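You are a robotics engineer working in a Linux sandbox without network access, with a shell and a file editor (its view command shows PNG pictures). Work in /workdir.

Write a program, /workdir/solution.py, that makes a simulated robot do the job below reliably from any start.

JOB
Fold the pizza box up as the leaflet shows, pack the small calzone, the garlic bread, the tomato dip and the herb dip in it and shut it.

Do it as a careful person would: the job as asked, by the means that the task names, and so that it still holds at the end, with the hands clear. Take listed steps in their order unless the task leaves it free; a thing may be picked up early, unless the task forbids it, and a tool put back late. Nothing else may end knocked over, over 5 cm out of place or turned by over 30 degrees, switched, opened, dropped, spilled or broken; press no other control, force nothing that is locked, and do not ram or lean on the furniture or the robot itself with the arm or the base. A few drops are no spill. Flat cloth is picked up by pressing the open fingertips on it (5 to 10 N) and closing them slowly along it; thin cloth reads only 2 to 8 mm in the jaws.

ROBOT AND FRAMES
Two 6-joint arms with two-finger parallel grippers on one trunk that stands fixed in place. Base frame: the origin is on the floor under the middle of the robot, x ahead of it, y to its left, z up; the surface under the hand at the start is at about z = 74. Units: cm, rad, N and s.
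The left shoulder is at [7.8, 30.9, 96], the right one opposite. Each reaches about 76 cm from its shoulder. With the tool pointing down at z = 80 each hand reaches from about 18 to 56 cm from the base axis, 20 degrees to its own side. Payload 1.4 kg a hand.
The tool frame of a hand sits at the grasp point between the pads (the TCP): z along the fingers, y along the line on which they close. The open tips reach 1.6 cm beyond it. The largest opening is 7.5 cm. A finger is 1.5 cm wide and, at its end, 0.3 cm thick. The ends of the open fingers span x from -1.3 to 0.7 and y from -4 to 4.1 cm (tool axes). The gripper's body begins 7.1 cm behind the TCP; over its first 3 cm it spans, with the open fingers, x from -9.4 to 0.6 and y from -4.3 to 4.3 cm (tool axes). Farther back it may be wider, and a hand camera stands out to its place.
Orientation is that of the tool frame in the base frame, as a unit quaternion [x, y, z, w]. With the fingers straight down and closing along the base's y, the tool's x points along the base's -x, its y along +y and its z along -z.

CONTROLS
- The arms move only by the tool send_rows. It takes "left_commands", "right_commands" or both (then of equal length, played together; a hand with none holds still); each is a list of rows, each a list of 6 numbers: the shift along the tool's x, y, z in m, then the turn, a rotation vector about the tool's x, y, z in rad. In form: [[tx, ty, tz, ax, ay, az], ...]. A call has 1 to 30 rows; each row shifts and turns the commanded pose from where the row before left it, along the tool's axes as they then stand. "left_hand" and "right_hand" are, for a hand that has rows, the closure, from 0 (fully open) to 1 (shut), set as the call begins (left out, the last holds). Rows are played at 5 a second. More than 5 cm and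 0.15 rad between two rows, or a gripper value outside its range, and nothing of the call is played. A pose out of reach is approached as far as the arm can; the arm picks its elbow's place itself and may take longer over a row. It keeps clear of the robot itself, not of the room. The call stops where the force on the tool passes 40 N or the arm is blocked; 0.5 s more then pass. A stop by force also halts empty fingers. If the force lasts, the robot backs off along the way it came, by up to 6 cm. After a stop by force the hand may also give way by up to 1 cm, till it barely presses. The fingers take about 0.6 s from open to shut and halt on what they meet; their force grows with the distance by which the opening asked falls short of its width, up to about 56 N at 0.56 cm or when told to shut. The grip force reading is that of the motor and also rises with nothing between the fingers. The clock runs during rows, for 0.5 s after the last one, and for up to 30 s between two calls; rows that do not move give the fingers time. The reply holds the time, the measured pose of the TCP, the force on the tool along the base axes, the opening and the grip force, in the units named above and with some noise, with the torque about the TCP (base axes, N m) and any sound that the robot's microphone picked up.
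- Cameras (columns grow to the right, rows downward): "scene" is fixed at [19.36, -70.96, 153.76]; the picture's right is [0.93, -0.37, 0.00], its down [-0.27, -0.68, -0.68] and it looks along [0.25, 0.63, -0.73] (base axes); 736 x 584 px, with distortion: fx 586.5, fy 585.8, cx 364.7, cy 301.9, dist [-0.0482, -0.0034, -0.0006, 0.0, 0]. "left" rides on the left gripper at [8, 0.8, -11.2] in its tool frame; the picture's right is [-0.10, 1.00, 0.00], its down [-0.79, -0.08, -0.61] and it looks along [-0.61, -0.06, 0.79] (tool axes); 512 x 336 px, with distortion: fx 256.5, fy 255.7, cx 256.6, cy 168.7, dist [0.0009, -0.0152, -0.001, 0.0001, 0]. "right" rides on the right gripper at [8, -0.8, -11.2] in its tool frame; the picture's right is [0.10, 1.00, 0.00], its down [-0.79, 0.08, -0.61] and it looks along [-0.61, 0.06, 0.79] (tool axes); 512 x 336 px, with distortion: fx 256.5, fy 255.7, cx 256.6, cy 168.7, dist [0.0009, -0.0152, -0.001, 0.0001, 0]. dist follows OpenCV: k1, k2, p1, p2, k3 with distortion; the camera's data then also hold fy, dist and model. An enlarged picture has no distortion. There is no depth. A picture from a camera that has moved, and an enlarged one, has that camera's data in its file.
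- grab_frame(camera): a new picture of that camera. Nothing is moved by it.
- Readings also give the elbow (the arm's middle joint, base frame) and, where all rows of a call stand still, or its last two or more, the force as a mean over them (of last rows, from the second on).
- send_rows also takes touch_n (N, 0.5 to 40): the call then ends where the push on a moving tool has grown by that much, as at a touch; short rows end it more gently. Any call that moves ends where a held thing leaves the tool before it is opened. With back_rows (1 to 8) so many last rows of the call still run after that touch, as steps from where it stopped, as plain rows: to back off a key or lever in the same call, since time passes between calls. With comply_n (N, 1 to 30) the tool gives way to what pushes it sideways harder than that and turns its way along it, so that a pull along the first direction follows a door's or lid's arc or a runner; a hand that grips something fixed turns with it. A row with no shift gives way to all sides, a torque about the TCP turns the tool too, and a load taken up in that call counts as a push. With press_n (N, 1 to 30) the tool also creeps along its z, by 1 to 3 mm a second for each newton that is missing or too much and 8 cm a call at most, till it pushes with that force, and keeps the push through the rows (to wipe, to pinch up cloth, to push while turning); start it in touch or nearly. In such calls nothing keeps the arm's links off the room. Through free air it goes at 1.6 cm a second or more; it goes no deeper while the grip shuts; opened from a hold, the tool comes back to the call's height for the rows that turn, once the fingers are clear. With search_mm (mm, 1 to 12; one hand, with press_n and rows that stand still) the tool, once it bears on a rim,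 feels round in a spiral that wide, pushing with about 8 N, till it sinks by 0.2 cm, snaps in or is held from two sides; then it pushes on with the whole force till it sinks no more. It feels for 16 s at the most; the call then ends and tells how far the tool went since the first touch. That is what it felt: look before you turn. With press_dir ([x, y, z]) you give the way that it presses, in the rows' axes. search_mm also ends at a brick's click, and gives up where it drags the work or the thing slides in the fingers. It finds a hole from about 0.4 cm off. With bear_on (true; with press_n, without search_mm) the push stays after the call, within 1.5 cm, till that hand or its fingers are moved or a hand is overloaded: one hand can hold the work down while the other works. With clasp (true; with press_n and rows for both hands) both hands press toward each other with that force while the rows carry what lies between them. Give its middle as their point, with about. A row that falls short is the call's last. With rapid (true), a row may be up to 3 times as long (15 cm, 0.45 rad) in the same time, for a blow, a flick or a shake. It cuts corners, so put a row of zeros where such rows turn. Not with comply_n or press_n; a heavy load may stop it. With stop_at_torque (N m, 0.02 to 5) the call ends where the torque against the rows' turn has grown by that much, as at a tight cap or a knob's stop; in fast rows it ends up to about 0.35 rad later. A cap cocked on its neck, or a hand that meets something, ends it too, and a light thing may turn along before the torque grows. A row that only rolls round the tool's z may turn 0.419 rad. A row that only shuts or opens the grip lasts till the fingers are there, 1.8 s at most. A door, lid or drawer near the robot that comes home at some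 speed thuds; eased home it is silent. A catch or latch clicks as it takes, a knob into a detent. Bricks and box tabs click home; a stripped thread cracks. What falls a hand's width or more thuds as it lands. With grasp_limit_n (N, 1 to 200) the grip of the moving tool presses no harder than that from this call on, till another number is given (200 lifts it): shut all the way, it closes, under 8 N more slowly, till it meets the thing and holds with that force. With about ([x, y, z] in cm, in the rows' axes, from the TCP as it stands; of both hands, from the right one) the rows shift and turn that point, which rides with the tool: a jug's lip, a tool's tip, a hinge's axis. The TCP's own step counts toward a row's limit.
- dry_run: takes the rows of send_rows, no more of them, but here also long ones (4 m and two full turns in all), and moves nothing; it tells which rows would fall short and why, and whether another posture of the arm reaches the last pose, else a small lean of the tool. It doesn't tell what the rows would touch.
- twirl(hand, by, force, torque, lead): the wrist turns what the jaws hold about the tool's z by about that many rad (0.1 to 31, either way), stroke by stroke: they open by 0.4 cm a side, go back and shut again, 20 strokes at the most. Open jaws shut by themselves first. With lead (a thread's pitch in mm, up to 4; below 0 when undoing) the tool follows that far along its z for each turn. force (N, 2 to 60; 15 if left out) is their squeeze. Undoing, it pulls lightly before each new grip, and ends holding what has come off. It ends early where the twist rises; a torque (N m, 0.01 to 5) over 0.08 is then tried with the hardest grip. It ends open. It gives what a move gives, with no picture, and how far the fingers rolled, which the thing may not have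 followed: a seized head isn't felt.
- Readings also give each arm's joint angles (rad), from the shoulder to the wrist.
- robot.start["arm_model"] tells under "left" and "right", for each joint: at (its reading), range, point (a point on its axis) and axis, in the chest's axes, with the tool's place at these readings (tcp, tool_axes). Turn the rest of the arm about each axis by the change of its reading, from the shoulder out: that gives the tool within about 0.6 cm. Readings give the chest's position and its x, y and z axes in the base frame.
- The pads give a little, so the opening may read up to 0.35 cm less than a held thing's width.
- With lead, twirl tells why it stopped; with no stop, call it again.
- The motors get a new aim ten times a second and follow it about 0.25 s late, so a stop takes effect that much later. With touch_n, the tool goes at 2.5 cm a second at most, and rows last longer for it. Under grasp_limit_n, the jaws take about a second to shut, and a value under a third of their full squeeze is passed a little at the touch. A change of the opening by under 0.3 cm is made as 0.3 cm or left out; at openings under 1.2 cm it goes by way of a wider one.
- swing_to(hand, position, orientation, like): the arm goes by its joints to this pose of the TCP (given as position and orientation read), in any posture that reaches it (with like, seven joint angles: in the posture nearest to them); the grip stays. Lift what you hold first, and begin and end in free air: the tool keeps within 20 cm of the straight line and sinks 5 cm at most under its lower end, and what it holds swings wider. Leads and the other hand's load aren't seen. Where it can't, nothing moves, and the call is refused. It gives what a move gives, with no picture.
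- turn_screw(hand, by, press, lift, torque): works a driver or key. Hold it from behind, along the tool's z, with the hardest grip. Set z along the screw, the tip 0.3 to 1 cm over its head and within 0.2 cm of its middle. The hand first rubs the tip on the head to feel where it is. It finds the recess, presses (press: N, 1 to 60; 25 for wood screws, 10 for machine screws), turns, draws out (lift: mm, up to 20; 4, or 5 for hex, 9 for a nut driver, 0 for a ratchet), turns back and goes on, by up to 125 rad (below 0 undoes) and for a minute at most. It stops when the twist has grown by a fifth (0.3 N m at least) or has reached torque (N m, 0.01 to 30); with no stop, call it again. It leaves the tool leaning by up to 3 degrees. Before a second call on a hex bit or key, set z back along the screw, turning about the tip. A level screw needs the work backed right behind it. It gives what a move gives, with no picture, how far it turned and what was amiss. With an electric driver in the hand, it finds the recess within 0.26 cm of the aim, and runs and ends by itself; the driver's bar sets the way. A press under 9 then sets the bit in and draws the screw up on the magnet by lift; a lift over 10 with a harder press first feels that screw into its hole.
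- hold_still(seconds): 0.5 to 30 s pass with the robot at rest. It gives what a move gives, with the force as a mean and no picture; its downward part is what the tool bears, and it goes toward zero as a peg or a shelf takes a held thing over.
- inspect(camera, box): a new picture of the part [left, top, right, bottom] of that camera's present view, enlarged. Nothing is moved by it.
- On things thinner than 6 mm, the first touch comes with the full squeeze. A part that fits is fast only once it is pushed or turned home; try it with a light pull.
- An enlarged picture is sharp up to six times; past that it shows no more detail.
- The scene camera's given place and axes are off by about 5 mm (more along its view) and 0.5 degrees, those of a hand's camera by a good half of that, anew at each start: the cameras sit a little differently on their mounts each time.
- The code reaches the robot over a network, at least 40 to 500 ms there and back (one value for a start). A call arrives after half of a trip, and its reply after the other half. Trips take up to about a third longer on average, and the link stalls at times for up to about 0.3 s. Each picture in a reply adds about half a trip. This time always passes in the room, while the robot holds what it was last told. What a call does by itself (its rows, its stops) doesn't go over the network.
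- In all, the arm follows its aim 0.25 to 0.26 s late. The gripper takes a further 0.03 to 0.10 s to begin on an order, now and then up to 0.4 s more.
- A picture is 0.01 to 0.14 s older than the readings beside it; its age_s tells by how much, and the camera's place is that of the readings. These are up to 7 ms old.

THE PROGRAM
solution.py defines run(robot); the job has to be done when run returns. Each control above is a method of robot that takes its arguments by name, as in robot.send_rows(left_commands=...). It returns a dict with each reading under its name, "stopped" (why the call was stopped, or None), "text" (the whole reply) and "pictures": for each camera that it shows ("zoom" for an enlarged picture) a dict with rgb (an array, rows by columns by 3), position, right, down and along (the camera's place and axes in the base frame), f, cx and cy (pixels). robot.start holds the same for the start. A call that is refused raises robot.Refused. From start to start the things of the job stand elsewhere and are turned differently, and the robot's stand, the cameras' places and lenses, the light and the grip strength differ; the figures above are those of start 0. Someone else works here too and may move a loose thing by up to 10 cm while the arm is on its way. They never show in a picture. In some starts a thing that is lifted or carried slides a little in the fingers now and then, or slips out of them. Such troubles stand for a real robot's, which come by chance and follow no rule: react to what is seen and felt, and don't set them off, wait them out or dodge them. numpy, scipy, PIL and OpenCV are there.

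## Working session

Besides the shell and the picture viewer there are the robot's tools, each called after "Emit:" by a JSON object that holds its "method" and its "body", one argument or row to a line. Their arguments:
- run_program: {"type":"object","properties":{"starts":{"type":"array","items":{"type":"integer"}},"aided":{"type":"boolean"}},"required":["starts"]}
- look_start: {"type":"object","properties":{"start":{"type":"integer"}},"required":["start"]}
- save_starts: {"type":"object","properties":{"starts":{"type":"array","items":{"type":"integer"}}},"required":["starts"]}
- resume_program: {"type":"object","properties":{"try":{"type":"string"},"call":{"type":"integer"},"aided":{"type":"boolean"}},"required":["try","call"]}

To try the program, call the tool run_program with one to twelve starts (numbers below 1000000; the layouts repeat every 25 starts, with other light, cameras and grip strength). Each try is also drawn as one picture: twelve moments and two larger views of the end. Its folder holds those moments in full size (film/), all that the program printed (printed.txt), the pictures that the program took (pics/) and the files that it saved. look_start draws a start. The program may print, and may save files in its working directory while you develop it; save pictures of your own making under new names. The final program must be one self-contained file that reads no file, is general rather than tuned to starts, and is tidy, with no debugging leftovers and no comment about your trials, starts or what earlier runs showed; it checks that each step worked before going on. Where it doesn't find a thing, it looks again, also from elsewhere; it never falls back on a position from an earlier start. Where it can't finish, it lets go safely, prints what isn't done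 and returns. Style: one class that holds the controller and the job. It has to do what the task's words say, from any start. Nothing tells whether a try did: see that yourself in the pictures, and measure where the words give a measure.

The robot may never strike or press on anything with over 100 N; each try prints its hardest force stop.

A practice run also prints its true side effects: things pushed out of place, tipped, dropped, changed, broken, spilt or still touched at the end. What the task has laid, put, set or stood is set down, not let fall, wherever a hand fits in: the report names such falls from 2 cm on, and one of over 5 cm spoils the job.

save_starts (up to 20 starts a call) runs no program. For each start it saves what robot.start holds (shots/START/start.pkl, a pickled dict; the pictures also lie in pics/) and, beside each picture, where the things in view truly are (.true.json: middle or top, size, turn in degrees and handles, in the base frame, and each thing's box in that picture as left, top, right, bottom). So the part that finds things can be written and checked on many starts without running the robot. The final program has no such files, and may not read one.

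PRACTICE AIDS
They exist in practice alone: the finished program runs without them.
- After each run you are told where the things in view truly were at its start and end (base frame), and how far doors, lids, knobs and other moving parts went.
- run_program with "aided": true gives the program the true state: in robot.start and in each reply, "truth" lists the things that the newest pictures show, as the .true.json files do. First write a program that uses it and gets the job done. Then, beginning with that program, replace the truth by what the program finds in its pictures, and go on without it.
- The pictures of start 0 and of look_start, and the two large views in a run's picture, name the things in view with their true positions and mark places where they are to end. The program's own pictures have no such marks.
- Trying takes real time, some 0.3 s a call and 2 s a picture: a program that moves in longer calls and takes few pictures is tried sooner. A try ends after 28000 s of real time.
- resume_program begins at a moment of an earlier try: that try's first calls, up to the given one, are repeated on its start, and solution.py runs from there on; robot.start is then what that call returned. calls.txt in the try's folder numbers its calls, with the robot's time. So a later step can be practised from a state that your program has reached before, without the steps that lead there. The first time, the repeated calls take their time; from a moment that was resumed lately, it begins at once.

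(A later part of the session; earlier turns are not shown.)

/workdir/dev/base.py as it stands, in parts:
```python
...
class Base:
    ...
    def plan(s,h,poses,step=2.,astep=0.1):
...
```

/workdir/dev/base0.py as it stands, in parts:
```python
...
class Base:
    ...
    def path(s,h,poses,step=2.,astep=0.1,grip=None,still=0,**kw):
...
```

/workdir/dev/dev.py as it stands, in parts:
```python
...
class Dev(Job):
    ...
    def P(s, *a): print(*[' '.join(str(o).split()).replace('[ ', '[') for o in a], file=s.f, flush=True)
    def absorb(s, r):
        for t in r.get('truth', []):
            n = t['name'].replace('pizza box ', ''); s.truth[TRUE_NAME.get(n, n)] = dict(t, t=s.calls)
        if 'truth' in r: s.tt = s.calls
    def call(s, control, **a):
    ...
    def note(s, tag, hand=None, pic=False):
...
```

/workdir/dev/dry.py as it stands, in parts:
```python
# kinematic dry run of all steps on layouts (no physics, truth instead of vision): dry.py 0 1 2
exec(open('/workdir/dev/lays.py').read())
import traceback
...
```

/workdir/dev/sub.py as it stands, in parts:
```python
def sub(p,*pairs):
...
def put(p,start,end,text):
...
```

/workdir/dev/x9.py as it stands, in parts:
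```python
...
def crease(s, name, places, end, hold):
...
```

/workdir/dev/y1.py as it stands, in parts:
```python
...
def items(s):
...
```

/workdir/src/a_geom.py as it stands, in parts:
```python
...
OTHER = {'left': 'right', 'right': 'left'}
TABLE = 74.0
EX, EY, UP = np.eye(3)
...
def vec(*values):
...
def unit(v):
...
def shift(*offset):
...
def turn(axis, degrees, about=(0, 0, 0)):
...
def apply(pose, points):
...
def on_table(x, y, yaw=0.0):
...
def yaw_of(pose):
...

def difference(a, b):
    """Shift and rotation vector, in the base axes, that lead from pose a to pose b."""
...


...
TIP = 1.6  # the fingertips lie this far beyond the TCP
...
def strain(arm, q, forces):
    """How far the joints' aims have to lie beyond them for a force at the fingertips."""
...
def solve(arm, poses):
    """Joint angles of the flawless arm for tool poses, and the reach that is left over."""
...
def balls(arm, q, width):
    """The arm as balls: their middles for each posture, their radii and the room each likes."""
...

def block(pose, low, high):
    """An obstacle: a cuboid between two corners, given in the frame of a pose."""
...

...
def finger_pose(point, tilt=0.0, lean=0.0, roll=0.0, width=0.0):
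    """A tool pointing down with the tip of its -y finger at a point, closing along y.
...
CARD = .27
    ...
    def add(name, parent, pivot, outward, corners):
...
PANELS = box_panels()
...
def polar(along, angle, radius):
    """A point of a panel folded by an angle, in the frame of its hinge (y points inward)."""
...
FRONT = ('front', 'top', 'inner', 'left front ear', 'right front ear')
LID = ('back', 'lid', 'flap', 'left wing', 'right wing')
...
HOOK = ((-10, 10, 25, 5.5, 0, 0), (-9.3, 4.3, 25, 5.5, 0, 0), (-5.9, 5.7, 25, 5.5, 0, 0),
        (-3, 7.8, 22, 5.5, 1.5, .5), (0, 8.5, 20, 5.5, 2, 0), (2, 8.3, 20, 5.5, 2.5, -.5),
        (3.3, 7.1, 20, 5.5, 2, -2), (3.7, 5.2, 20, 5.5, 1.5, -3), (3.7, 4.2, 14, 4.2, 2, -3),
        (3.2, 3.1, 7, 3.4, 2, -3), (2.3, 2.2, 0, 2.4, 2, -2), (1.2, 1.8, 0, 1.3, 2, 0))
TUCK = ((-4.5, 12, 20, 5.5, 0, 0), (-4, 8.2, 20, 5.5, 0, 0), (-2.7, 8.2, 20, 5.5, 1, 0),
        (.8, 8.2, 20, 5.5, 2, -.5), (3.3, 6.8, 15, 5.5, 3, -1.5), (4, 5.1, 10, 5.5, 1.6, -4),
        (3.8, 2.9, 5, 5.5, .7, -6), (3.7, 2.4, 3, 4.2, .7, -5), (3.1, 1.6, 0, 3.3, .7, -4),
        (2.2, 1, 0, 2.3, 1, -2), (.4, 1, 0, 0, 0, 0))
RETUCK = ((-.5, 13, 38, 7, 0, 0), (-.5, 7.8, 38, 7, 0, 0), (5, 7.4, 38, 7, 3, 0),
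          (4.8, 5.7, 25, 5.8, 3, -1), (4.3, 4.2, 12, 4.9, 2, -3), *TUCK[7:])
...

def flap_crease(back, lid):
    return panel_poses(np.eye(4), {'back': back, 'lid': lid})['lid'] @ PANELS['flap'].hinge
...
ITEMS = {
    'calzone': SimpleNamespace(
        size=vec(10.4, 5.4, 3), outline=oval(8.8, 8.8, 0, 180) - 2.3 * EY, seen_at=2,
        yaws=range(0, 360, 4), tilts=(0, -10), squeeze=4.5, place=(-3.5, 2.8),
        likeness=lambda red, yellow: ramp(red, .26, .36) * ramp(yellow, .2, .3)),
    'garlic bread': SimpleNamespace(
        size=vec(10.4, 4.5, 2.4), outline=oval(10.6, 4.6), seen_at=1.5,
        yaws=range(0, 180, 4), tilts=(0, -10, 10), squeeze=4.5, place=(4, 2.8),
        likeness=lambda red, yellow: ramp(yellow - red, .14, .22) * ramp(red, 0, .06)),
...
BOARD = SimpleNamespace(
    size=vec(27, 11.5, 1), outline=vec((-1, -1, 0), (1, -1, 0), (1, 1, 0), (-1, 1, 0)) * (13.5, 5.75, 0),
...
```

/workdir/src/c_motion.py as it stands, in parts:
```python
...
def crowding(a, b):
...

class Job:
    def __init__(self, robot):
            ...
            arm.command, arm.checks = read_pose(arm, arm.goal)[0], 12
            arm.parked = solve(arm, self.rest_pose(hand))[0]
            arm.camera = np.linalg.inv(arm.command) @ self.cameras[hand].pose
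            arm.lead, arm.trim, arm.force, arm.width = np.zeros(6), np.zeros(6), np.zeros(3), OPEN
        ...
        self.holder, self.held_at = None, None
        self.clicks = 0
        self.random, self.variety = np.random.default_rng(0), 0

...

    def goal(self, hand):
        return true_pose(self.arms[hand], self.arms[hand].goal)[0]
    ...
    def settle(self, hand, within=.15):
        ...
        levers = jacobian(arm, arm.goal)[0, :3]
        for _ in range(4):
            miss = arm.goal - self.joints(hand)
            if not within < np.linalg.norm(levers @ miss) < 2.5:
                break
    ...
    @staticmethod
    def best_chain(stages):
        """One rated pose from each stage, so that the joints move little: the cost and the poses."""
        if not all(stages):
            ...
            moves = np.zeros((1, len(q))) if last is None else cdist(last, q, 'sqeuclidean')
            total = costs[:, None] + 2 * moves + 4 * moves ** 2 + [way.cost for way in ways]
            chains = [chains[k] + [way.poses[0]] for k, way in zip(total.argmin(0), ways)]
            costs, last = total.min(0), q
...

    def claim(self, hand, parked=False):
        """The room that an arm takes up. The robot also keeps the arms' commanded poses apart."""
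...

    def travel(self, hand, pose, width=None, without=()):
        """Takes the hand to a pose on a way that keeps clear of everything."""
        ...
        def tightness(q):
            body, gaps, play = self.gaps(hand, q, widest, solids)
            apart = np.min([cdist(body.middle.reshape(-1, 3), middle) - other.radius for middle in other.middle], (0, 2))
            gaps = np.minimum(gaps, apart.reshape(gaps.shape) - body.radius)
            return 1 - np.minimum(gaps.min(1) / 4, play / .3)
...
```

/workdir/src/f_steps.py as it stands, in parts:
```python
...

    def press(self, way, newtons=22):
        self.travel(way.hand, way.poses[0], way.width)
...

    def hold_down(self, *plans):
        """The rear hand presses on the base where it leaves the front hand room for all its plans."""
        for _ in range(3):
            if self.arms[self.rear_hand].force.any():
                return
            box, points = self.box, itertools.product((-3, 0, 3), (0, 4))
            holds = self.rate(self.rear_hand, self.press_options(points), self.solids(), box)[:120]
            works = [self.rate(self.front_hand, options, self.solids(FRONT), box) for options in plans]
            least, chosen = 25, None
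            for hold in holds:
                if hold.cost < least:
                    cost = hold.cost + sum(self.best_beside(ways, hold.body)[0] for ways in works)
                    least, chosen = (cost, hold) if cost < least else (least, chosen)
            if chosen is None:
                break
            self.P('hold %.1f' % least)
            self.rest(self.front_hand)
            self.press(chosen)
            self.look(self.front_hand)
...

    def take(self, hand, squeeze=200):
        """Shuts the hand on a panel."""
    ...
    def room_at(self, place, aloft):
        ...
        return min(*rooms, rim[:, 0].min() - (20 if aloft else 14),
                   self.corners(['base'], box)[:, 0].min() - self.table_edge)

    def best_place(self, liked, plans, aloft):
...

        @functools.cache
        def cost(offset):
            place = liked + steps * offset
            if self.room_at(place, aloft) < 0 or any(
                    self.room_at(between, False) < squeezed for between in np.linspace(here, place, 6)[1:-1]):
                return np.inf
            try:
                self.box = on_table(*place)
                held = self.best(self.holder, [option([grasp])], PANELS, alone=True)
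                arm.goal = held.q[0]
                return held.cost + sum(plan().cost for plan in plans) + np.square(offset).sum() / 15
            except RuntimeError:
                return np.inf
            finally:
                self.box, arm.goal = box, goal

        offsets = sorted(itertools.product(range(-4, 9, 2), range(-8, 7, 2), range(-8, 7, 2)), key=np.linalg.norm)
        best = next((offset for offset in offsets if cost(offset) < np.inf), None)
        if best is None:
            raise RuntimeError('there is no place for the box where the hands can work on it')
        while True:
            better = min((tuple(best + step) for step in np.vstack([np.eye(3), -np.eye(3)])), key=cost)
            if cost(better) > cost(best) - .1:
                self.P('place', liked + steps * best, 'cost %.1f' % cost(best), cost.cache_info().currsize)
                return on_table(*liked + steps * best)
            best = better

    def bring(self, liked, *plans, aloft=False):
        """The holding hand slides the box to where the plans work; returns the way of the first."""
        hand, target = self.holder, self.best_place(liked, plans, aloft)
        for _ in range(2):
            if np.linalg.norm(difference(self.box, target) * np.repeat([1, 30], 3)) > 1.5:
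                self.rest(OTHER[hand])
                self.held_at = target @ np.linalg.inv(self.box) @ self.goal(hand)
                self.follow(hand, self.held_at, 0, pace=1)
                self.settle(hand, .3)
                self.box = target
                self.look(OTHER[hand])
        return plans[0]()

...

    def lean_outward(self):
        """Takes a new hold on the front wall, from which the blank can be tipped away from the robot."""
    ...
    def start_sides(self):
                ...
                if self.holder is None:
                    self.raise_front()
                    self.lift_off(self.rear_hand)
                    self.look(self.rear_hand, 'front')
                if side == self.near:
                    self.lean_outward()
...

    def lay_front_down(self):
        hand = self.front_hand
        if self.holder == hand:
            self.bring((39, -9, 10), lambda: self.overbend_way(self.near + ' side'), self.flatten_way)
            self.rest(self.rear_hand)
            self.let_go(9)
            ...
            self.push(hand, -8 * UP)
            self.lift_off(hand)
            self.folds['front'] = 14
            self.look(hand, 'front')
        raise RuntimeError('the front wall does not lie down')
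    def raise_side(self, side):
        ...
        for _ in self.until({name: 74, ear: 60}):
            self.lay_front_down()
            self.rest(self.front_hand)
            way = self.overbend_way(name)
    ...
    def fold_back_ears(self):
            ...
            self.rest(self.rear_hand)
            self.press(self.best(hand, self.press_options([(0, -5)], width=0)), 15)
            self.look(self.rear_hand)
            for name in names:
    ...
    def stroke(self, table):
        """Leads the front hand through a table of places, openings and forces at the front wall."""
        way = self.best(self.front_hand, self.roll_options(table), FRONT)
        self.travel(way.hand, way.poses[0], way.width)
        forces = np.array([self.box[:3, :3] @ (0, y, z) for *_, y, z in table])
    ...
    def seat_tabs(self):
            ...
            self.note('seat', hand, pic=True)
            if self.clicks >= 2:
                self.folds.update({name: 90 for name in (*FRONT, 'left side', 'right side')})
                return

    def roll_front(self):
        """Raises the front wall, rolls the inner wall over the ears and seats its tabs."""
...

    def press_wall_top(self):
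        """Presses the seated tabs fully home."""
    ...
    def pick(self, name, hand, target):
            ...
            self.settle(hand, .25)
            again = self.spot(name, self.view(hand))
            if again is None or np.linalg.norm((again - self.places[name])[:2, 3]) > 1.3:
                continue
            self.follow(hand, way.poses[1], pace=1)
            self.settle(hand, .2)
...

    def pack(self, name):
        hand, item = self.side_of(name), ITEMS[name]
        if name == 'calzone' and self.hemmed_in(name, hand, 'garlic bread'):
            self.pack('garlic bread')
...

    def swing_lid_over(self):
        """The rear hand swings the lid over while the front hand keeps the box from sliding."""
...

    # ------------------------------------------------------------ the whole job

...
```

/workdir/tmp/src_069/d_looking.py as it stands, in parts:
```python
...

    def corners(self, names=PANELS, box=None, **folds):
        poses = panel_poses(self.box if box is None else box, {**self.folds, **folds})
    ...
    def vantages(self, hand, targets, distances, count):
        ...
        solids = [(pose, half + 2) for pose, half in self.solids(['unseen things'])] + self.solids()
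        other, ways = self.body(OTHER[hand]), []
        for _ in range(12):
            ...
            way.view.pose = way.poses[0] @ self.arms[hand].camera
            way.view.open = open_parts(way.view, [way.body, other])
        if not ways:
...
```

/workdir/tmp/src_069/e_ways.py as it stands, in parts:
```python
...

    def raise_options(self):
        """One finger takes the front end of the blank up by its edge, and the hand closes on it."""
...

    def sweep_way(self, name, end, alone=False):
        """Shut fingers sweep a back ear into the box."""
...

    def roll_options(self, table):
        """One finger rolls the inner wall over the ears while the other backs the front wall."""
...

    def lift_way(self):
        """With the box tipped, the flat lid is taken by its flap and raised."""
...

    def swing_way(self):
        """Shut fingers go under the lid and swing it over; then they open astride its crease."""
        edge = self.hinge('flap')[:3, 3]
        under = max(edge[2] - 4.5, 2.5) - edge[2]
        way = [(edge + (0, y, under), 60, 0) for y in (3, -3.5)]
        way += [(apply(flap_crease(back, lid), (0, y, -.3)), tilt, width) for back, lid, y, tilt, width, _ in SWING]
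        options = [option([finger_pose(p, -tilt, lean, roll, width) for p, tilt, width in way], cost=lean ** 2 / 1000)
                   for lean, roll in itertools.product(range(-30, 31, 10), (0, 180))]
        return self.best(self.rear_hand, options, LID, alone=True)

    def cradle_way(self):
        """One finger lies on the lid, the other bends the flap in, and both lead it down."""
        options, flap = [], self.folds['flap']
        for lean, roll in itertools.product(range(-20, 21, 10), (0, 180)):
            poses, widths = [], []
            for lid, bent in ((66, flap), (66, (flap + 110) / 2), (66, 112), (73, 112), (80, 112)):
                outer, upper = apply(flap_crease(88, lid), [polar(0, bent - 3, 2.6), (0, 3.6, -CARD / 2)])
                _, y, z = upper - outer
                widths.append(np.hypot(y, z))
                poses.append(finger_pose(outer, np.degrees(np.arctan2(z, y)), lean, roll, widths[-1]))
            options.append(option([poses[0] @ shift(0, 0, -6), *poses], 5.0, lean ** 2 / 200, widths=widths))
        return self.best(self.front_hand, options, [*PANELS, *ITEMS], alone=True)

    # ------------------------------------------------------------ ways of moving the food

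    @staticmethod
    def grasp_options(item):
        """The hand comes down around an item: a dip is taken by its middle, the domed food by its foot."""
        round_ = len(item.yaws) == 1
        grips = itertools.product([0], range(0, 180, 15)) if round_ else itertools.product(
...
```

```bash
cd /workdir && cat > tmp/ed1.py <<'EOF'
import sys; sys.path.insert(0,'/workdir/dev')
from sub import *
# ---- geometry
sub('src/a_geom.py','''def block(pose, low, high):''','''def claimed(arm, pose, force, width):
    """The room that a pushing arm takes up: the robot also keeps the commanded poses apart."""
    q = solve(arm, pose)[0]
    return balls(arm, np.vstack([q, q + strain(arm, q, force)]), width)


def block(pose, low, high):''',
'''def difference(a, b):''','''def apart(a, b):
    """How far two poses lie apart on the table."""
    return np.linalg.norm((a - b)[:2, 3])


def difference(a, b):''')
put('src/a_geom.py','RETUCK = (','def flap_crease','''RETUCK = ((-4.2, 12.2, 56, 6.5, 0, 0), (-.9, 9.4, 56, 6.5, 0, 0), (3.2, 9.7, 56, 6.5, 3, 0),
          (3.2, 7.7, 46, 5.2, 3, -1), (3.7, 5.4, 27, 4.6, 2.5, -3), (3.7, 3.4, 14, 4.2, 1.5, -4),
          *TUCK[8:])
# Swinging the lid over: the angles of back wall and lid, how far from the flap's crease the
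# fingertip pushes, its tilt, the opening, and force in y and z.
SWING = ((24, 30, 4.5, 60, 0, -1, 0), (28, 36, 10, 60, 0, -1, 0), (32, 36, 17.6, 60, 0, -1.5, 0),
         (55, 35, 17.1, 55, 0, -3, 1.5), (77, 35, 16.2, 48, 0, -4.5, 1.5), (88, 37, 14.5, 45, 0, -4, .5))
# The same with the open hand astride the crease between the two.
ASTRIDE = {'over': (88, 39, 14.3, 45, 6.3, -3.5, -1), 'eased': (90, 53, 14.1, 46, 6.3, -2.5, -3.5),
           'holding': (90, 64, 14, 37, 6.3, -1.6, -5), 'home': (88, 82, 14, 26, 6.3, -2, -10)}
# Leading the flap in: the angles of lid and flap, and the push along the lid.
CRADLE = ((67, 80, 3), (67, 98, 4.5), (67, 114, 5.5), (67, 114, 5.5), (76, 114, 4.5), (84.5, 114, 4))


''')
sub('src/a_geom.py','squeeze=4.5, place=(-3.5','squeeze=5, place=(-3.5','squeeze=4.5, place=(4,','squeeze=5, place=(4,')
# ---- motion
sub('src/c_motion.py','''            arm.parked = solve(arm, self.rest_pose(hand))[0]
''','',
'''    def goal(self, hand):''','''    def tip(self, hand):
        return apply(self.pose(hand), TIP * UP)

    def goal(self, hand):''',
'''        self.clicks = 0
''','''        self.clicks, self.board_drawn = 0, False
''',
'''            apart = np.min([cdist(body.middle.reshape(-1, 3), middle) - other.radius for middle in other.middle], (0, 2))
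            gaps = np.minimum(gaps, apart.reshape(gaps.shape) - body.radius)''',
'''            between = [cdist(body.middle.reshape(-1, 3), middle) - other.radius for middle in other.middle]
            gaps = np.minimum(gaps, np.min(between, (0, 2)).reshape(gaps.shape) - body.radius)''',
'''class Job:''','''def feasible(*plans):
    try:
        return all(plan() for plan in plans)
    except RuntimeError:
        return False


class Job:''')
put('src/c_motion.py','''    def claim(self''','''    def travel(''','''    def claim(self, hand, resting=False):
        arm = self.arms[hand]
        return claimed(arm, self.rest_pose(hand) if resting else self.goal(hand), arm.force, arm.width)

''')
sub('src/c_motion.py','''    def best_chain(stages):
        """One rated pose from each stage, so that the joints move little: the cost and the poses."""''',
'''    def best_chain(stages, body):
        """One rated pose from each stage, beside the other arm's body: the cost and the poses."""''',
'''            total = costs[:, None] + 2 * moves + 4 * moves ** 2 + [way.cost for way in ways]
''','''            own = [way.cost + tightness_cost(crowding(way.body, body)) for way in ways]
            total = costs[:, None] + 2 * moves + 4 * moves ** 2 + own
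''')
# ---- looking
sub('src/d_looking.py','''        other, ways = self.body(OTHER[hand]), []''','''        other, ways = self.claim(OTHER[hand]), []''',
'''[way.body, other])''','''[way.body, self.body(OTHER[hand])])''',
'''    def corners(self''','''    def lid_angle(self):
        return self.folds['back'] + self.folds['lid']

    def corners(self''')
# ---- ways
put('src/e_ways.py','''    def sweep_way(''','''    def roll_options''','''    def sweep_stages(self, name, end):
        """Rated poses along the sweep of an ear; at the first two the hand also has to get in and out."""
        return [self.rate(self.rear_hand, self.sweep_options(name, angle, (0, 5) if k < 2 else (0,)),
                          self.solids([name]), self.box)[:40]
                for k, angle in enumerate(np.linspace(self.folds[name] - 25, end, 6))]

    def sweep_way(self, name, end, alone=False):
        """Shut fingers sweep a back ear into the box."""
        cost, poses = self.best_chain(self.sweep_stages(name, end), self.claim(self.front_hand, alone))
        if cost > 9:
            raise RuntimeError('no hand can get at the ' + name)
        return option(poses, cost=cost, hand=self.rear_hand)

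''')
sub('src/e_ways.py','''    def raise_options(self):''','''    def hold_way(self, hand, options, newtons, work):
        """The best way to press the base down; work tells what the other hand's task costs beside it."""
        least, best = np.inf, None
        for way in self.rate(hand, options, self.solids(), self.box)[:100]:
            if way.cost < least:
                way.cost += work(claimed(self.arms[hand], way.poses[1], -newtons * UP, way.width))
                least, best = min((least, best), (way.cost, way), key=lambda pair: pair[0])
        if least > 25:
            raise RuntimeError('the %s hand cannot hold the box down' % hand)
        self.P('hold %.1f' % least)
        return best

    def raise_options(self):''',
'''    def lift_way(self):''','''    def roll_way(self, table=TUCK, alone=True):
        return self.best(self.front_hand, self.roll_options(table), FRONT, alone)

    def lift_way(self):''')
put('src/e_ways.py','''    def swing_way(self):''','''    # ------------------------------------------------------------ ways of moving''','''    def swing_way(self):
        """Shut fingers go behind the lid and swing it over; then they open astride its crease."""
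        edge, angle = self.hinge('flap')[:3, 3], self.lid_angle()
        rows = [row for row in SWING if sum(row[:2]) > angle - 12] + list(ASTRIDE.values())
        way = [(apply(flap_crease(back, lid), (0, y, -.3)), tilt, width) for back, lid, y, tilt, width, *_ in rows]
        if rows[0] == SWING[0]:
            entry = [vec(0, edge[1] + y, max(edge[2] - 4.5, 2.5)) for y in (3, -3.5)]
        else:
            entry = [way[0][0] + (0, y, y) for y in (4, 2)]
        way[:0] = [(point, *way[0][1:]) for point in entry]
        forces = [self.box[:3, :3] @ (0, y, z) for *_, y, z in [(0, 0), (0, 0), *rows]]
        options = [option([finger_pose(point, -tilt, lean, roll, width) for point, tilt, width in way],
                          way[0][2], lean ** 2 / 1000, forces=forces)
                   for lean, roll in itertools.product(range(-30, 31, 10), (0, 180))]
        return self.best(self.rear_hand, options, LID, alone=True)

    def cradle_way(self):
        """One finger lies on the lid, the other bends the flap in, and both lead it down."""
        tips = [apply(flap_crease(87, lid), [polar(0, bent - 3, 2.8), (0, 3.6, -CARD / 2)])
                for lid, bent, _ in ((CRADLE[0][0], self.folds['flap'], 0), *CRADLE)]
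        widths = [np.linalg.norm(upper - outer) for outer, upper in tips]
        tilts = [np.degrees(np.arctan2(*(upper - outer)[:0:-1])) for outer, upper in tips]
        options = []
        for lean, roll in itertools.product(range(-20, 21, 10), (0, 180)):
            poses = [finger_pose(outer, tilt, lean, roll, width) for (outer, _), tilt, width in zip(tips, tilts, widths)]
            options.append(option([poses[0] @ shift(0, 0, -6), *poses], 5.0, lean ** 2 / 200, widths=widths))
        return self.best(self.front_hand, options, [*PANELS, *ITEMS], alone=True)

''')
# ---- steps
put('src/f_steps.py','''    def hold_down(self''','''    def take(self''','''    def hold_down(self, *plans):
        """The rear hand presses on the base where it leaves the front hand room for all its plans."""
        for left in range(3, -1, -1):
            if self.arms[self.rear_hand].force.any():
                return
            if not left:
                raise RuntimeError('the box does not stay in its place')
            box, holds = self.box, self.press_options(itertools.product((-3, 0, 3), (0, 4)))
            works = [self.rate(self.front_hand, options, self.solids(FRONT), box) for options in plans]
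            way = self.hold_way(self.rear_hand, holds, 22,
                                lambda body: sum(self.best_beside(ways, body)[0] for ways in works))
            self.rest(self.front_hand)
            self.press(way, 22)
            self.look(self.front_hand)
            if np.linalg.norm(difference(box, self.box)) > 2.5:
                self.lift_off(self.rear_hand)

''')
sub('src/f_steps.py','def press(self, way, newtons=22):','def press(self, way, newtons):',
'''.min() - self.table_edge)''','''.min() + 1.5 - self.table_edge)''')
put('src/f_steps.py','''        @functools.cache
        def cost(offset)''','''    def bring(self''','''        @functools.cache
        def work(offset):
            try:
                self.box = on_table(*liked + steps * offset)
                held = self.best(self.holder, [option([grasp])], PANELS, alone=True)
                arm.goal = held.q[0]
                return held.cost + sum(plan().cost for plan in plans)
            except RuntimeError:
                return np.inf
            finally:
                self.box, arm.goal = box, goal

        @functools.cache
        def cost(offset):
            place = liked + steps * offset
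            if self.room_at(place, aloft) < 0 or any(
                    self.room_at(between, False) < squeezed for between in np.linspace(here, place, 6)[1:-1]):
                return np.inf
            return work(offset) + np.square(offset).sum() / 15

        def around(offset, most=1):
            return [tuple(np.add(offset, step)) for step in itertools.product((-1, 0, 1), repeat=3)
                    if 0 < np.abs(step).sum() <= most]

        def risk(offset):
            return 1.5 * np.isinf(list(map(work, around(offset)))).sum()

        offsets = sorted(itertools.product(range(-4, 9, 2), range(-8, 7, 2), range(-8, 7, 2)), key=np.linalg.norm)
        best = better = next((offset for offset in offsets if cost(offset) < np.inf), None)
        if best is None:
            raise RuntimeError('there is no place for the box where the hands can work on it')
        while better:
            best, least = better, cost(better) + risk(better) - .1
            better = next((offset for offset in sorted(around(best, 3 if risk(best) else 1), key=cost)
                           if cost(offset) < least and cost(offset) + risk(offset) < least), None)
        self.P('place', liked + steps * best, 'cost %.1f+%.1f' % (cost(best), risk(best)), work.cache_info().currsize)
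        return on_table(*liked + steps * best)

''')
sub('src/f_steps.py','''    def lean_outward(self):''','''    def take_blank(self):
        """The front hand takes the blank by its raised front end, to slide it about."""
        self.raise_front()
        self.lift_off(self.rear_hand)
        self.look(self.rear_hand, 'front')

    def lean_outward(self):''',
'''                    self.raise_front()
                    self.lift_off(self.rear_hand)
                    self.look(self.rear_hand, 'front')
''','''                    self.take_blank()
''',
'''    def lay_front_down(self):
        hand = self.front_hand
        if self.holder == hand:
            self.bring((39, -9, 10), lambda: self.overbend_way(self.near + ' side'), self.flatten_way)
''','''    def lay_front_down(self, plan):
        """Leaves the blank with its front end flat, at a place where the plan works."""
        hand = self.front_hand
        if self.holder is None and not feasible(plan):
            self.take_blank()
        if self.holder == hand:
            self.bring((39, -9, 10), plan, self.flatten_way)
''',
'''            self.lay_front_down()
''','''            self.lay_front_down(lambda: self.overbend_way(name))
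''',
'''            self.press(self.best(hand, self.press_options([(0, -5)], width=0)), 15)
''','''            sweeps = [self.sweep_stages(name, 115) for name in names if self.folds[name] < 40]
            self.press(self.hold_way(hand, self.press_options([(0, -5), (0, -7.5)], width=0), 15,
                                     lambda body: sum(self.best_chain(stages, body)[0] for stages in sweeps)), 15)
''',
'''        way = self.best(self.front_hand, self.roll_options(table), FRONT)
''','''        way = self.roll_way(table, alone=False)
''',
'''            if self.clicks >= 2:
                self.folds.update({name: 90 for name in (*FRONT, 'left side', 'right side')})
                return
''','''            if self.clicks >= 2:
                return
''')
put('src/f_steps.py','''    def roll_front(self):''','''    def press_wall_top''','''    def look_at_front(self):
        if self.clicks < 2:
            self.look(self.front_hand, *FRONT[:3])
        else:
            self.folds.update(dict.fromkeys((*FRONT, 'left side', 'right side'), 90))
            self.look(self.front_hand, 'front')

    def crease_front(self):
        """Bends the front wall up against the ears, and slides the box to where it can be rolled."""
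        self.raise_front()
        hand, hinge = self.front_hand, self.box @ self.hinge('front')
        self.follow(hand, turn(hinge[:3, 0], self.folds['front'] - 94, hinge[:3, 3]) @ self.held_at)
        self.call('hold_still', seconds=5)
        self.follow(hand, self.held_at)
        self.lift_off(self.rear_hand)
        self.bring((39, -5, 12), self.roll_way, lambda: self.roll_way(RETUCK))
        self.rest(self.rear_hand)
        self.let_go(9)
        self.folds['front'] = 52
        self.look(hand, 'front')

    def roll_front(self):
        """Raises the front wall, rolls the inner wall over the ears and seats its tabs."""
        hand = self.front_hand
        for _ in range(7):
            rolled = self.folds['top'] + self.folds['inner']
            if self.clicks >= 2:
                return
            if rolled < 28 and self.folds['front'] < 42:
                self.crease_front()
                continue
            table = HOOK if rolled < 28 else TUCK if rolled < 56 else RETUCK
            if not feasible(lambda: self.roll_way(table, alone=False)):
                self.lift_off(self.rear_hand)
            self.hold_down(*map(self.roll_options, {table, TUCK}))
            width = self.stroke(table)
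            if table == HOOK:
                self.release(hand)
                self.back_off(hand, 6)
                self.folds['top'] = 42
                self.look(hand, 'front', 'top')
                continue
            if .6 < width < 2.2 and self.tip(hand)[2] < TABLE + 3:
                self.seat_tabs()
            self.release(hand, 4)
            self.back_off(hand, 8)
            self.look_at_front()
            if self.clicks < 2 and self.folds['front'] > 84:
                self.press_wall_top()
        if self.clicks < 2 and self.folds['front'] < 84:
            raise RuntimeError('the tabs do not click into their slots')

''')
sub('src/f_steps.py','''        self.lift_off(hand)
        self.look(hand, 'front')
        if self.folds['front'] < 80:''','''        self.lift_off(hand)
        self.look_at_front()
        if self.folds['front'] < 80:''',
'''        for _ in range(4):
            self.locate(name, hand)
            way = self.moving_way''','''        for again in range(4):
            before = self.places[name]
            self.locate(name, hand)
            steady = again and apart(before, self.places[name]) < .6
            way = self.moving_way''',
'''            again = self.spot(name, self.view(hand))
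            if again is None or np.linalg.norm((again - self.places[name])[:2, 3]) > 1.3:
                continue
''','''            seen = self.spot(name, self.view(hand))
            if (2 if seen is None else apart(seen, self.places[name])) > (2.5 if steady else 1.3):
                continue
''',
'''    def pack(self, name):
        hand, item = self.side_of(name), ITEMS[name]
''','''    def draw_board(self, hand, distance=3.5):
        """Draws the board a little nearer by the fingertips, for food that lies at the end of the reach."""
        board = self.places['board']
        toward = unit((self.arms[hand].point[0] - board[:3, 3]) * (1, 1, 0))
        ways = [apply(turn(UP, angle - yaw_of(board)), toward)[:2] for angle in (0, -12, 12)]
        points = [way / np.max(abs(way) / (BOARD.size[:2] / 2 - 1.3)) for way in ways]
        self.rest(OTHER[hand])
        self.press(self.best(hand, self.press_options(points, BOARD.size[2], 0), ['board'], frame=board), 10)
        start, self.board_drawn = self.tip(hand), True
        for _ in range(2):
            missing = distance - (self.tip(hand) - start) @ toward
            self.follow(hand, shift(missing * toward) @ self.goal(hand), pace=.4)
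            self.note('drawn', hand)
        self.release(hand, 0)
        self.lift_off(hand)
        for name, place in self.places.items():
            if name == 'board' or place[2, 3] > TABLE + BOARD.size[2] / 2:
                self.set_place(name, shift(distance * toward) @ place)

    def pack(self, name):
        hand, item = self.side_of(name), ITEMS[name]
        on_board = self.places[name][2, 3] > TABLE + BOARD.size[2] / 2
        if on_board and not self.board_drawn and apart(self.places[name], shift(self.arms[hand].point[0])) > 64.5:
            self.draw_board(hand)
''')
put('src/f_steps.py','''    def swing_lid_over(self):''','''    # ------------------------------------------------------------ the whole job''','''    def astride(self, way, stance, force=None):
        """Aims that take the rear hand to one of its stances astride the lid's crease."""
        k = list(ASTRIDE).index(stance) - len(ASTRIDE)
        return self.course(way.hand, way.poses[k], way.forces[k] if force is None else force, ASTRIDE[stance][4], 1)

    def swing_lid_over(self):
        """The rear hand swings the lid over while the front hand keeps the box from sliding."""
        front, rear = self.front_hand, self.rear_hand
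        self.hold_front(2.6)
        if not feasible(self.swing_way, self.cradle_way):
            self.bring((40, -12, 13), self.swing_way, self.cradle_way, aloft=True)
        self.push(front, -12 * UP)
        self.look(rear, *LID[:3])
        way, backward = self.swing_way(), self.box[:3, 1]
        self.travel(rear, way.poses[0], 0)
        self.push(front, 2.5 * backward - 12 * UP)
        self.follow(rear, way.poses[1:-len(ASTRIDE)], way.forces[1:-len(ASTRIDE)], pace=1.2)
        self.call('hold_still', seconds=5)
        self.note('swung', rear)
        self.note('swung', front, pic=True)
        if apart(self.pose(rear), self.goal(rear)) > 2.5 or (self.goal(front) - self.pose(front))[:3, 3] @ backward > 1.3:
            raise RuntimeError('the back wall does not come up')
        self.release(front, 1.5)
        self.holder = None
        hinge, leaning = self.box @ self.hinge('front'), shift(.95 * backward) @ self.held_at
        pivot = apply(hinge, (0, -.2, 2.6))
        self.follow(front, [turn(hinge[:3, 0], tilt, pivot) @ leaning for tilt in (5, 25, 42, 58)], 2.5 * backward, 3)
        for stance in ('over', 'eased', 'holding'):
            self.send({rear: self.astride(way, stance)})
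        self.settle(rear, .3)
        self.note('over', rear)
        self.note('over', front, pic=True)
        self.back_off(front, 10)
        return way

    def tuck_flap(self, swing, harder):
        """The front hand bends the flap in and leads it behind the front wall; the rear hand bears the push."""
        front, rear = self.front_hand, self.rear_hand
        way, backward = self.cradle_way(), self.box[:3, 1]
        higher = shift((self.box @ (self.hinge('flap') - flap_crease(87, CRADLE[0][0])))[:3, 3])
        self.travel(front, higher @ way.poses[0], way.widths[0])
        self.follow(front, [higher @ way.poses[1], way.poses[1]], pace=.8)
        self.settle(front, .3)
        self.send({rear: self.astride(swing, 'eased', -1.5 * backward)})
        self.note('cradle', front)
        for pose, width, (lid, _, newtons) in zip(way.poses[2:], way.widths, CRADLE):
            force = (self.box @ flap_crease(87, lid))[:3, :3] @ (0, newtons + harder, 1.3)
            self.send({front: self.course(front, pose, force, width, .6),
                       rear: self.astride(swing, 'eased', -(force @ backward) * backward)})
            self.note('cradle', front, pic=lid > 80)
        self.send({front: self.course(front, way.poses[-1], 2 * backward - 2 * UP), rear: self.astride(swing, 'home')})
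        self.note('home', rear)
        self.release(front, 6)
        self.back_off(front, 5)
        self.folds.update(back=88, lid=84, flap=88)

    def is_shut(self):
        return self.lid_angle() > 175 and self.folds['flap'] > 30

    def lower_lid(self):
        """Ends with the flap behind the front wall and the rear hand holding the lid down."""
        front, rear = self.front_hand, self.rear_hand
        if self.lid_angle() < 137:
            way = self.swing_lid_over()
        else:
            way = self.swing_way()
            self.rest(front)
            self.travel(rear, way.poses[0], way.width)
            self.send({rear: self.astride(way, 'eased', 0)})
        for harder in (0, 1.5, 3):
            self.send({rear: self.astride(way, 'holding')})
            self.folds.update(back=89, lid=58, flap=58)
            self.look(front, 'lid', 'flap')
            if self.lid_angle() > 167:
                return
            self.tuck_flap(way, harder)
            self.look(front, 'lid', 'flap')
            if self.lid_angle() > 168 and self.folds['flap'] > 68:
                return
        raise RuntimeError('the flap does not go in')

    def shut(self):
        front, rear = self.front_hand, self.rear_hand
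        for name in ITEMS:
            self.things.pop(name, None)
        self.rest(rear)
        self.look(front)
        if not self.is_shut():
            self.lower_lid()
        self.press(self.best(front, self.press_options([(0, -7)], 5.2, 0, most=21), PANELS), 18)
        self.push(rear, 0)
        self.back_off(rear, 6)
        self.call('hold_still', seconds=5)
        self.lift_off(front)
        self.rest(rear)
        self.folds.update(back=89, lid=92, flap=87)
        self.look(front, 'lid', 'flap')
        self.rest(front)
        if not self.is_shut():
            raise RuntimeError('the lid does not stay shut')

''')
EOF
python3 tmp/ed1.py && cat dev/dev.py | head -95
```

```text
import pickle, base64, time, traceback, zlib
np.set_printoptions(precision=2, suppress=True, linewidth=200)
TRUE_NAME = {'front wall': 'front', 'wall top': 'top', 'inner wall': 'inner', 'back wall': 'back', 'lid flap': 'flap',
             'left lid wing': 'left wing', 'right lid wing': 'right wing', 'small calzone': 'calzone'}
def short(n): return ''.join(w[0] for w in n.split()) if ' ' in n else n[:2]
SENT, VIEWS = [], {}
class Dev(Job):
    def __init__(s, robot):
        s.f = open('log.txt', 'w'); s.pics = []; s.truth = {}; s.marks = {}; s.calls = 0; s.shown = {}; s.done = []; s.gauge = None; s.tt = -1
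        if STATE and robot.start['time_s'] > 1:
            states = [pickle.loads(zlib.decompress(base64.b64decode(x))) for x in STATE]
            s.__dict__.update(min(states, key=lambda d: abs(d['reading']['time_s'] - robot.start['time_s']) / 100 + sum(abs(np.subtract(d['reading'][h + '_position'], robot.start[h + '_position'])).sum() for h in HANDS))); s.robot = robot; s.shown = {}
        else:
            Job.__init__(s, robot); s.keys = set(robot.start); s.absorb(robot.start)
        s.t0 = time.time()
    def P(s, *a): print(*[' '.join(str(o).split()).replace('[ ', '[') for o in a], file=s.f, flush=True)
    def absorb(s, r):
        for t in r.get('truth', []):
            n = t['name'].replace('pizza box ', ''); s.truth[TRUE_NAME.get(n, n)] = dict(t, t=s.calls)
        if 'truth' in r: s.tt = s.calls
    def call(s, control, **a):
        r = Job.call(s, control, **a); s.calls += 1; s.absorb(r)
        if r.get('pictures'): s.pics.append((s.calls, r['pictures'], {k: v for k, v in s.reading.items() if k not in ('pictures', 'truth', 'text')}, dict(s.truth)))
        if control != 'dry_run':
            for k in r:
                if k not in s.keys and not any(w in k for w in ('allow a turn', 'mean force', 'taken', 'times', 'so far', 'stopped in')): s.P('!!', s.calls, k, r[k])
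            if r.get('stopped'): s.P('!!', s.calls, r['stopped'][:70])
        elif 'fall short' in r['text']: s.P('!! DRY', r['text'][:300])
        return r
    def mark(s, name):
        s.done.append(name)
        s.marks[name] = pickle.dumps({k: v for k, v in s.__dict__.items() if k not in ('f', 'pics', 'marks', 'robot')})
        s.P('== %s: call %d, %.0f s, real %.0f' % (name, s.calls, s.reading['time_s'], time.time() - s.t0))
    def note(s, tag, hand=None, pic=False):
        out = [tag]
        if pic and s.truth: s.call('grab_frame', camera=hand); out.append(s.calls)
        if hand:
            B = np.linalg.inv(s.box); p = apply(B @ s.pose(hand), TIP * UP); g = apply(B @ s.goal(hand), TIP * UP)
            out += [hand[0], p.round(1), 'e', (p - g).round(1), 'F', (B[:3, :3] @ s.reading[hand + '_wrist_force']).astype(int), 'w%.2f' % s.reading[hand + '_grip_width']]
        for n, t in s.truth.items():
            if 'now' in t and abs(s.shown.get(n, 0) - t['now']) > 3: out.append('%s=%.0f' % (short(n), t['now'])); s.shown[n] = t['now']
        s.P(' ', *out)
    def tracked(s, fit, names):
        out = ['look', s.calls, '%.2f' % fit.match, fit.state[:3].round(1)]
        VIEWS[s.calls]['look'] = (s.state(), names, fit.state)
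        if s.gauge is not None:
            T = s.gauge @ s.true_box(); e = fit.state[:3] - (*T[:2, 3], yaw_of(T)); e[2] = (e[2] + 180) % 360 - 180
            if abs(e / (.35, .35, 1.2)).max() > 1: out += ['ERR', e.round(1)]
        for n, a in zip(CREASES, fit.state[3:]):
            t = s.truth.get(n); t = t['now'] if t and t['t'] > s.calls - 4 else None
            if n in names or (t is not None and abs(t - a) > 6): out.append('%s=%.0f%s' % (short(n), a, '' if t is None else '(%.0f)' % t))
            if t is not None: s.shown[n] = t
        if names or len(out) > 4 or fit.match < .6: s.P(*out)
    def send(s, aims, **k):
        Job.send(s, aims, **k)
        for h in aims: a = s.arms[h]; SENT.append((s.calls, h, [f.name for f in traceback.extract_stack()[-4:-1]], np.array(aims[h]), a.goal, a.lead, a.trim, a.force, s.joints(h), s.reading[h + '_wrist_force'], s.reading[h + '_grip_width']))
    def travel(s, hand, *a, **k):
        Job.travel(s, hand, *a, **k); e = 1000 * (s.joints(hand) - s.arms[hand].goal)
        if abs(e).max() > 70: s.P('travel miss', hand, e.round())
    def failed(s):
        tb = traceback.format_exc().split('\n'); s.P('FAIL', s.calls, *[l.split(' in ')[-1] + ':' + l.split('line ')[1].split(',')[0] for l in tb if 'File' in l][1:], tb[-2])
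        if s.truth: s.call('grab_frame', camera='scene'); s.note('end')
    def stand_clear(s):
        s.failed(); Job.stand_clear(s)
    def true_box(s):
        t = s.truth; c = np.array(t['pizza box']['centre']); now = t['pizza box']['t']
        L = {'left side': (-9.65, 0), 'right side': (9.65, 0), 'front': (0, -10.18), 'back': (0, 10.17)}
        z = sum(complex(*(np.array(t[n]['pivot']) - c)[:2]) * complex(*v).conjugate() for n, v in L.items() if n in t and t[n]['t'] == now)
        return on_table(c[0], c[1], np.degrees(np.angle(z + 100 * np.exp(1j * np.radians(t['pizza box']['yaw'])))))
    def calibrate(s):
        Job.calibrate(s)
        if s.truth: s.gauge = s.box @ np.linalg.inv(s.true_box())
    def view(s, *a, **k):
        v = Job.view(s, *a, **k); VIEWS[s.calls] = {k: x for k, x in vars(v).items() if k not in ('tones', 'open')}
        VIEWS[s.calls].update(open=np.packbits(v.open), cast=s.casts[v.camera] + np.float32(0)); v.call = s.calls
        return v
def run(robot):
    s = Dev(robot)
    try:
        for what, step, creases in s.steps():
            name = step.args[0].split()[0] if hasattr(step, 'args') else step.__name__
            if name not in s.done:
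                if not s.attempt(what, step, creases): break
                s.mark(name)
            if name == LAST: break
    except Exception:
        s.failed(); s.P('CRASH')
    finally:
        for n, o in (('views', VIEWS), ('sent', SENT), ('marks', s.marks), ('pics', s.pics)): pickle.dump(o, open(n + '.pkl', 'wb'))
```

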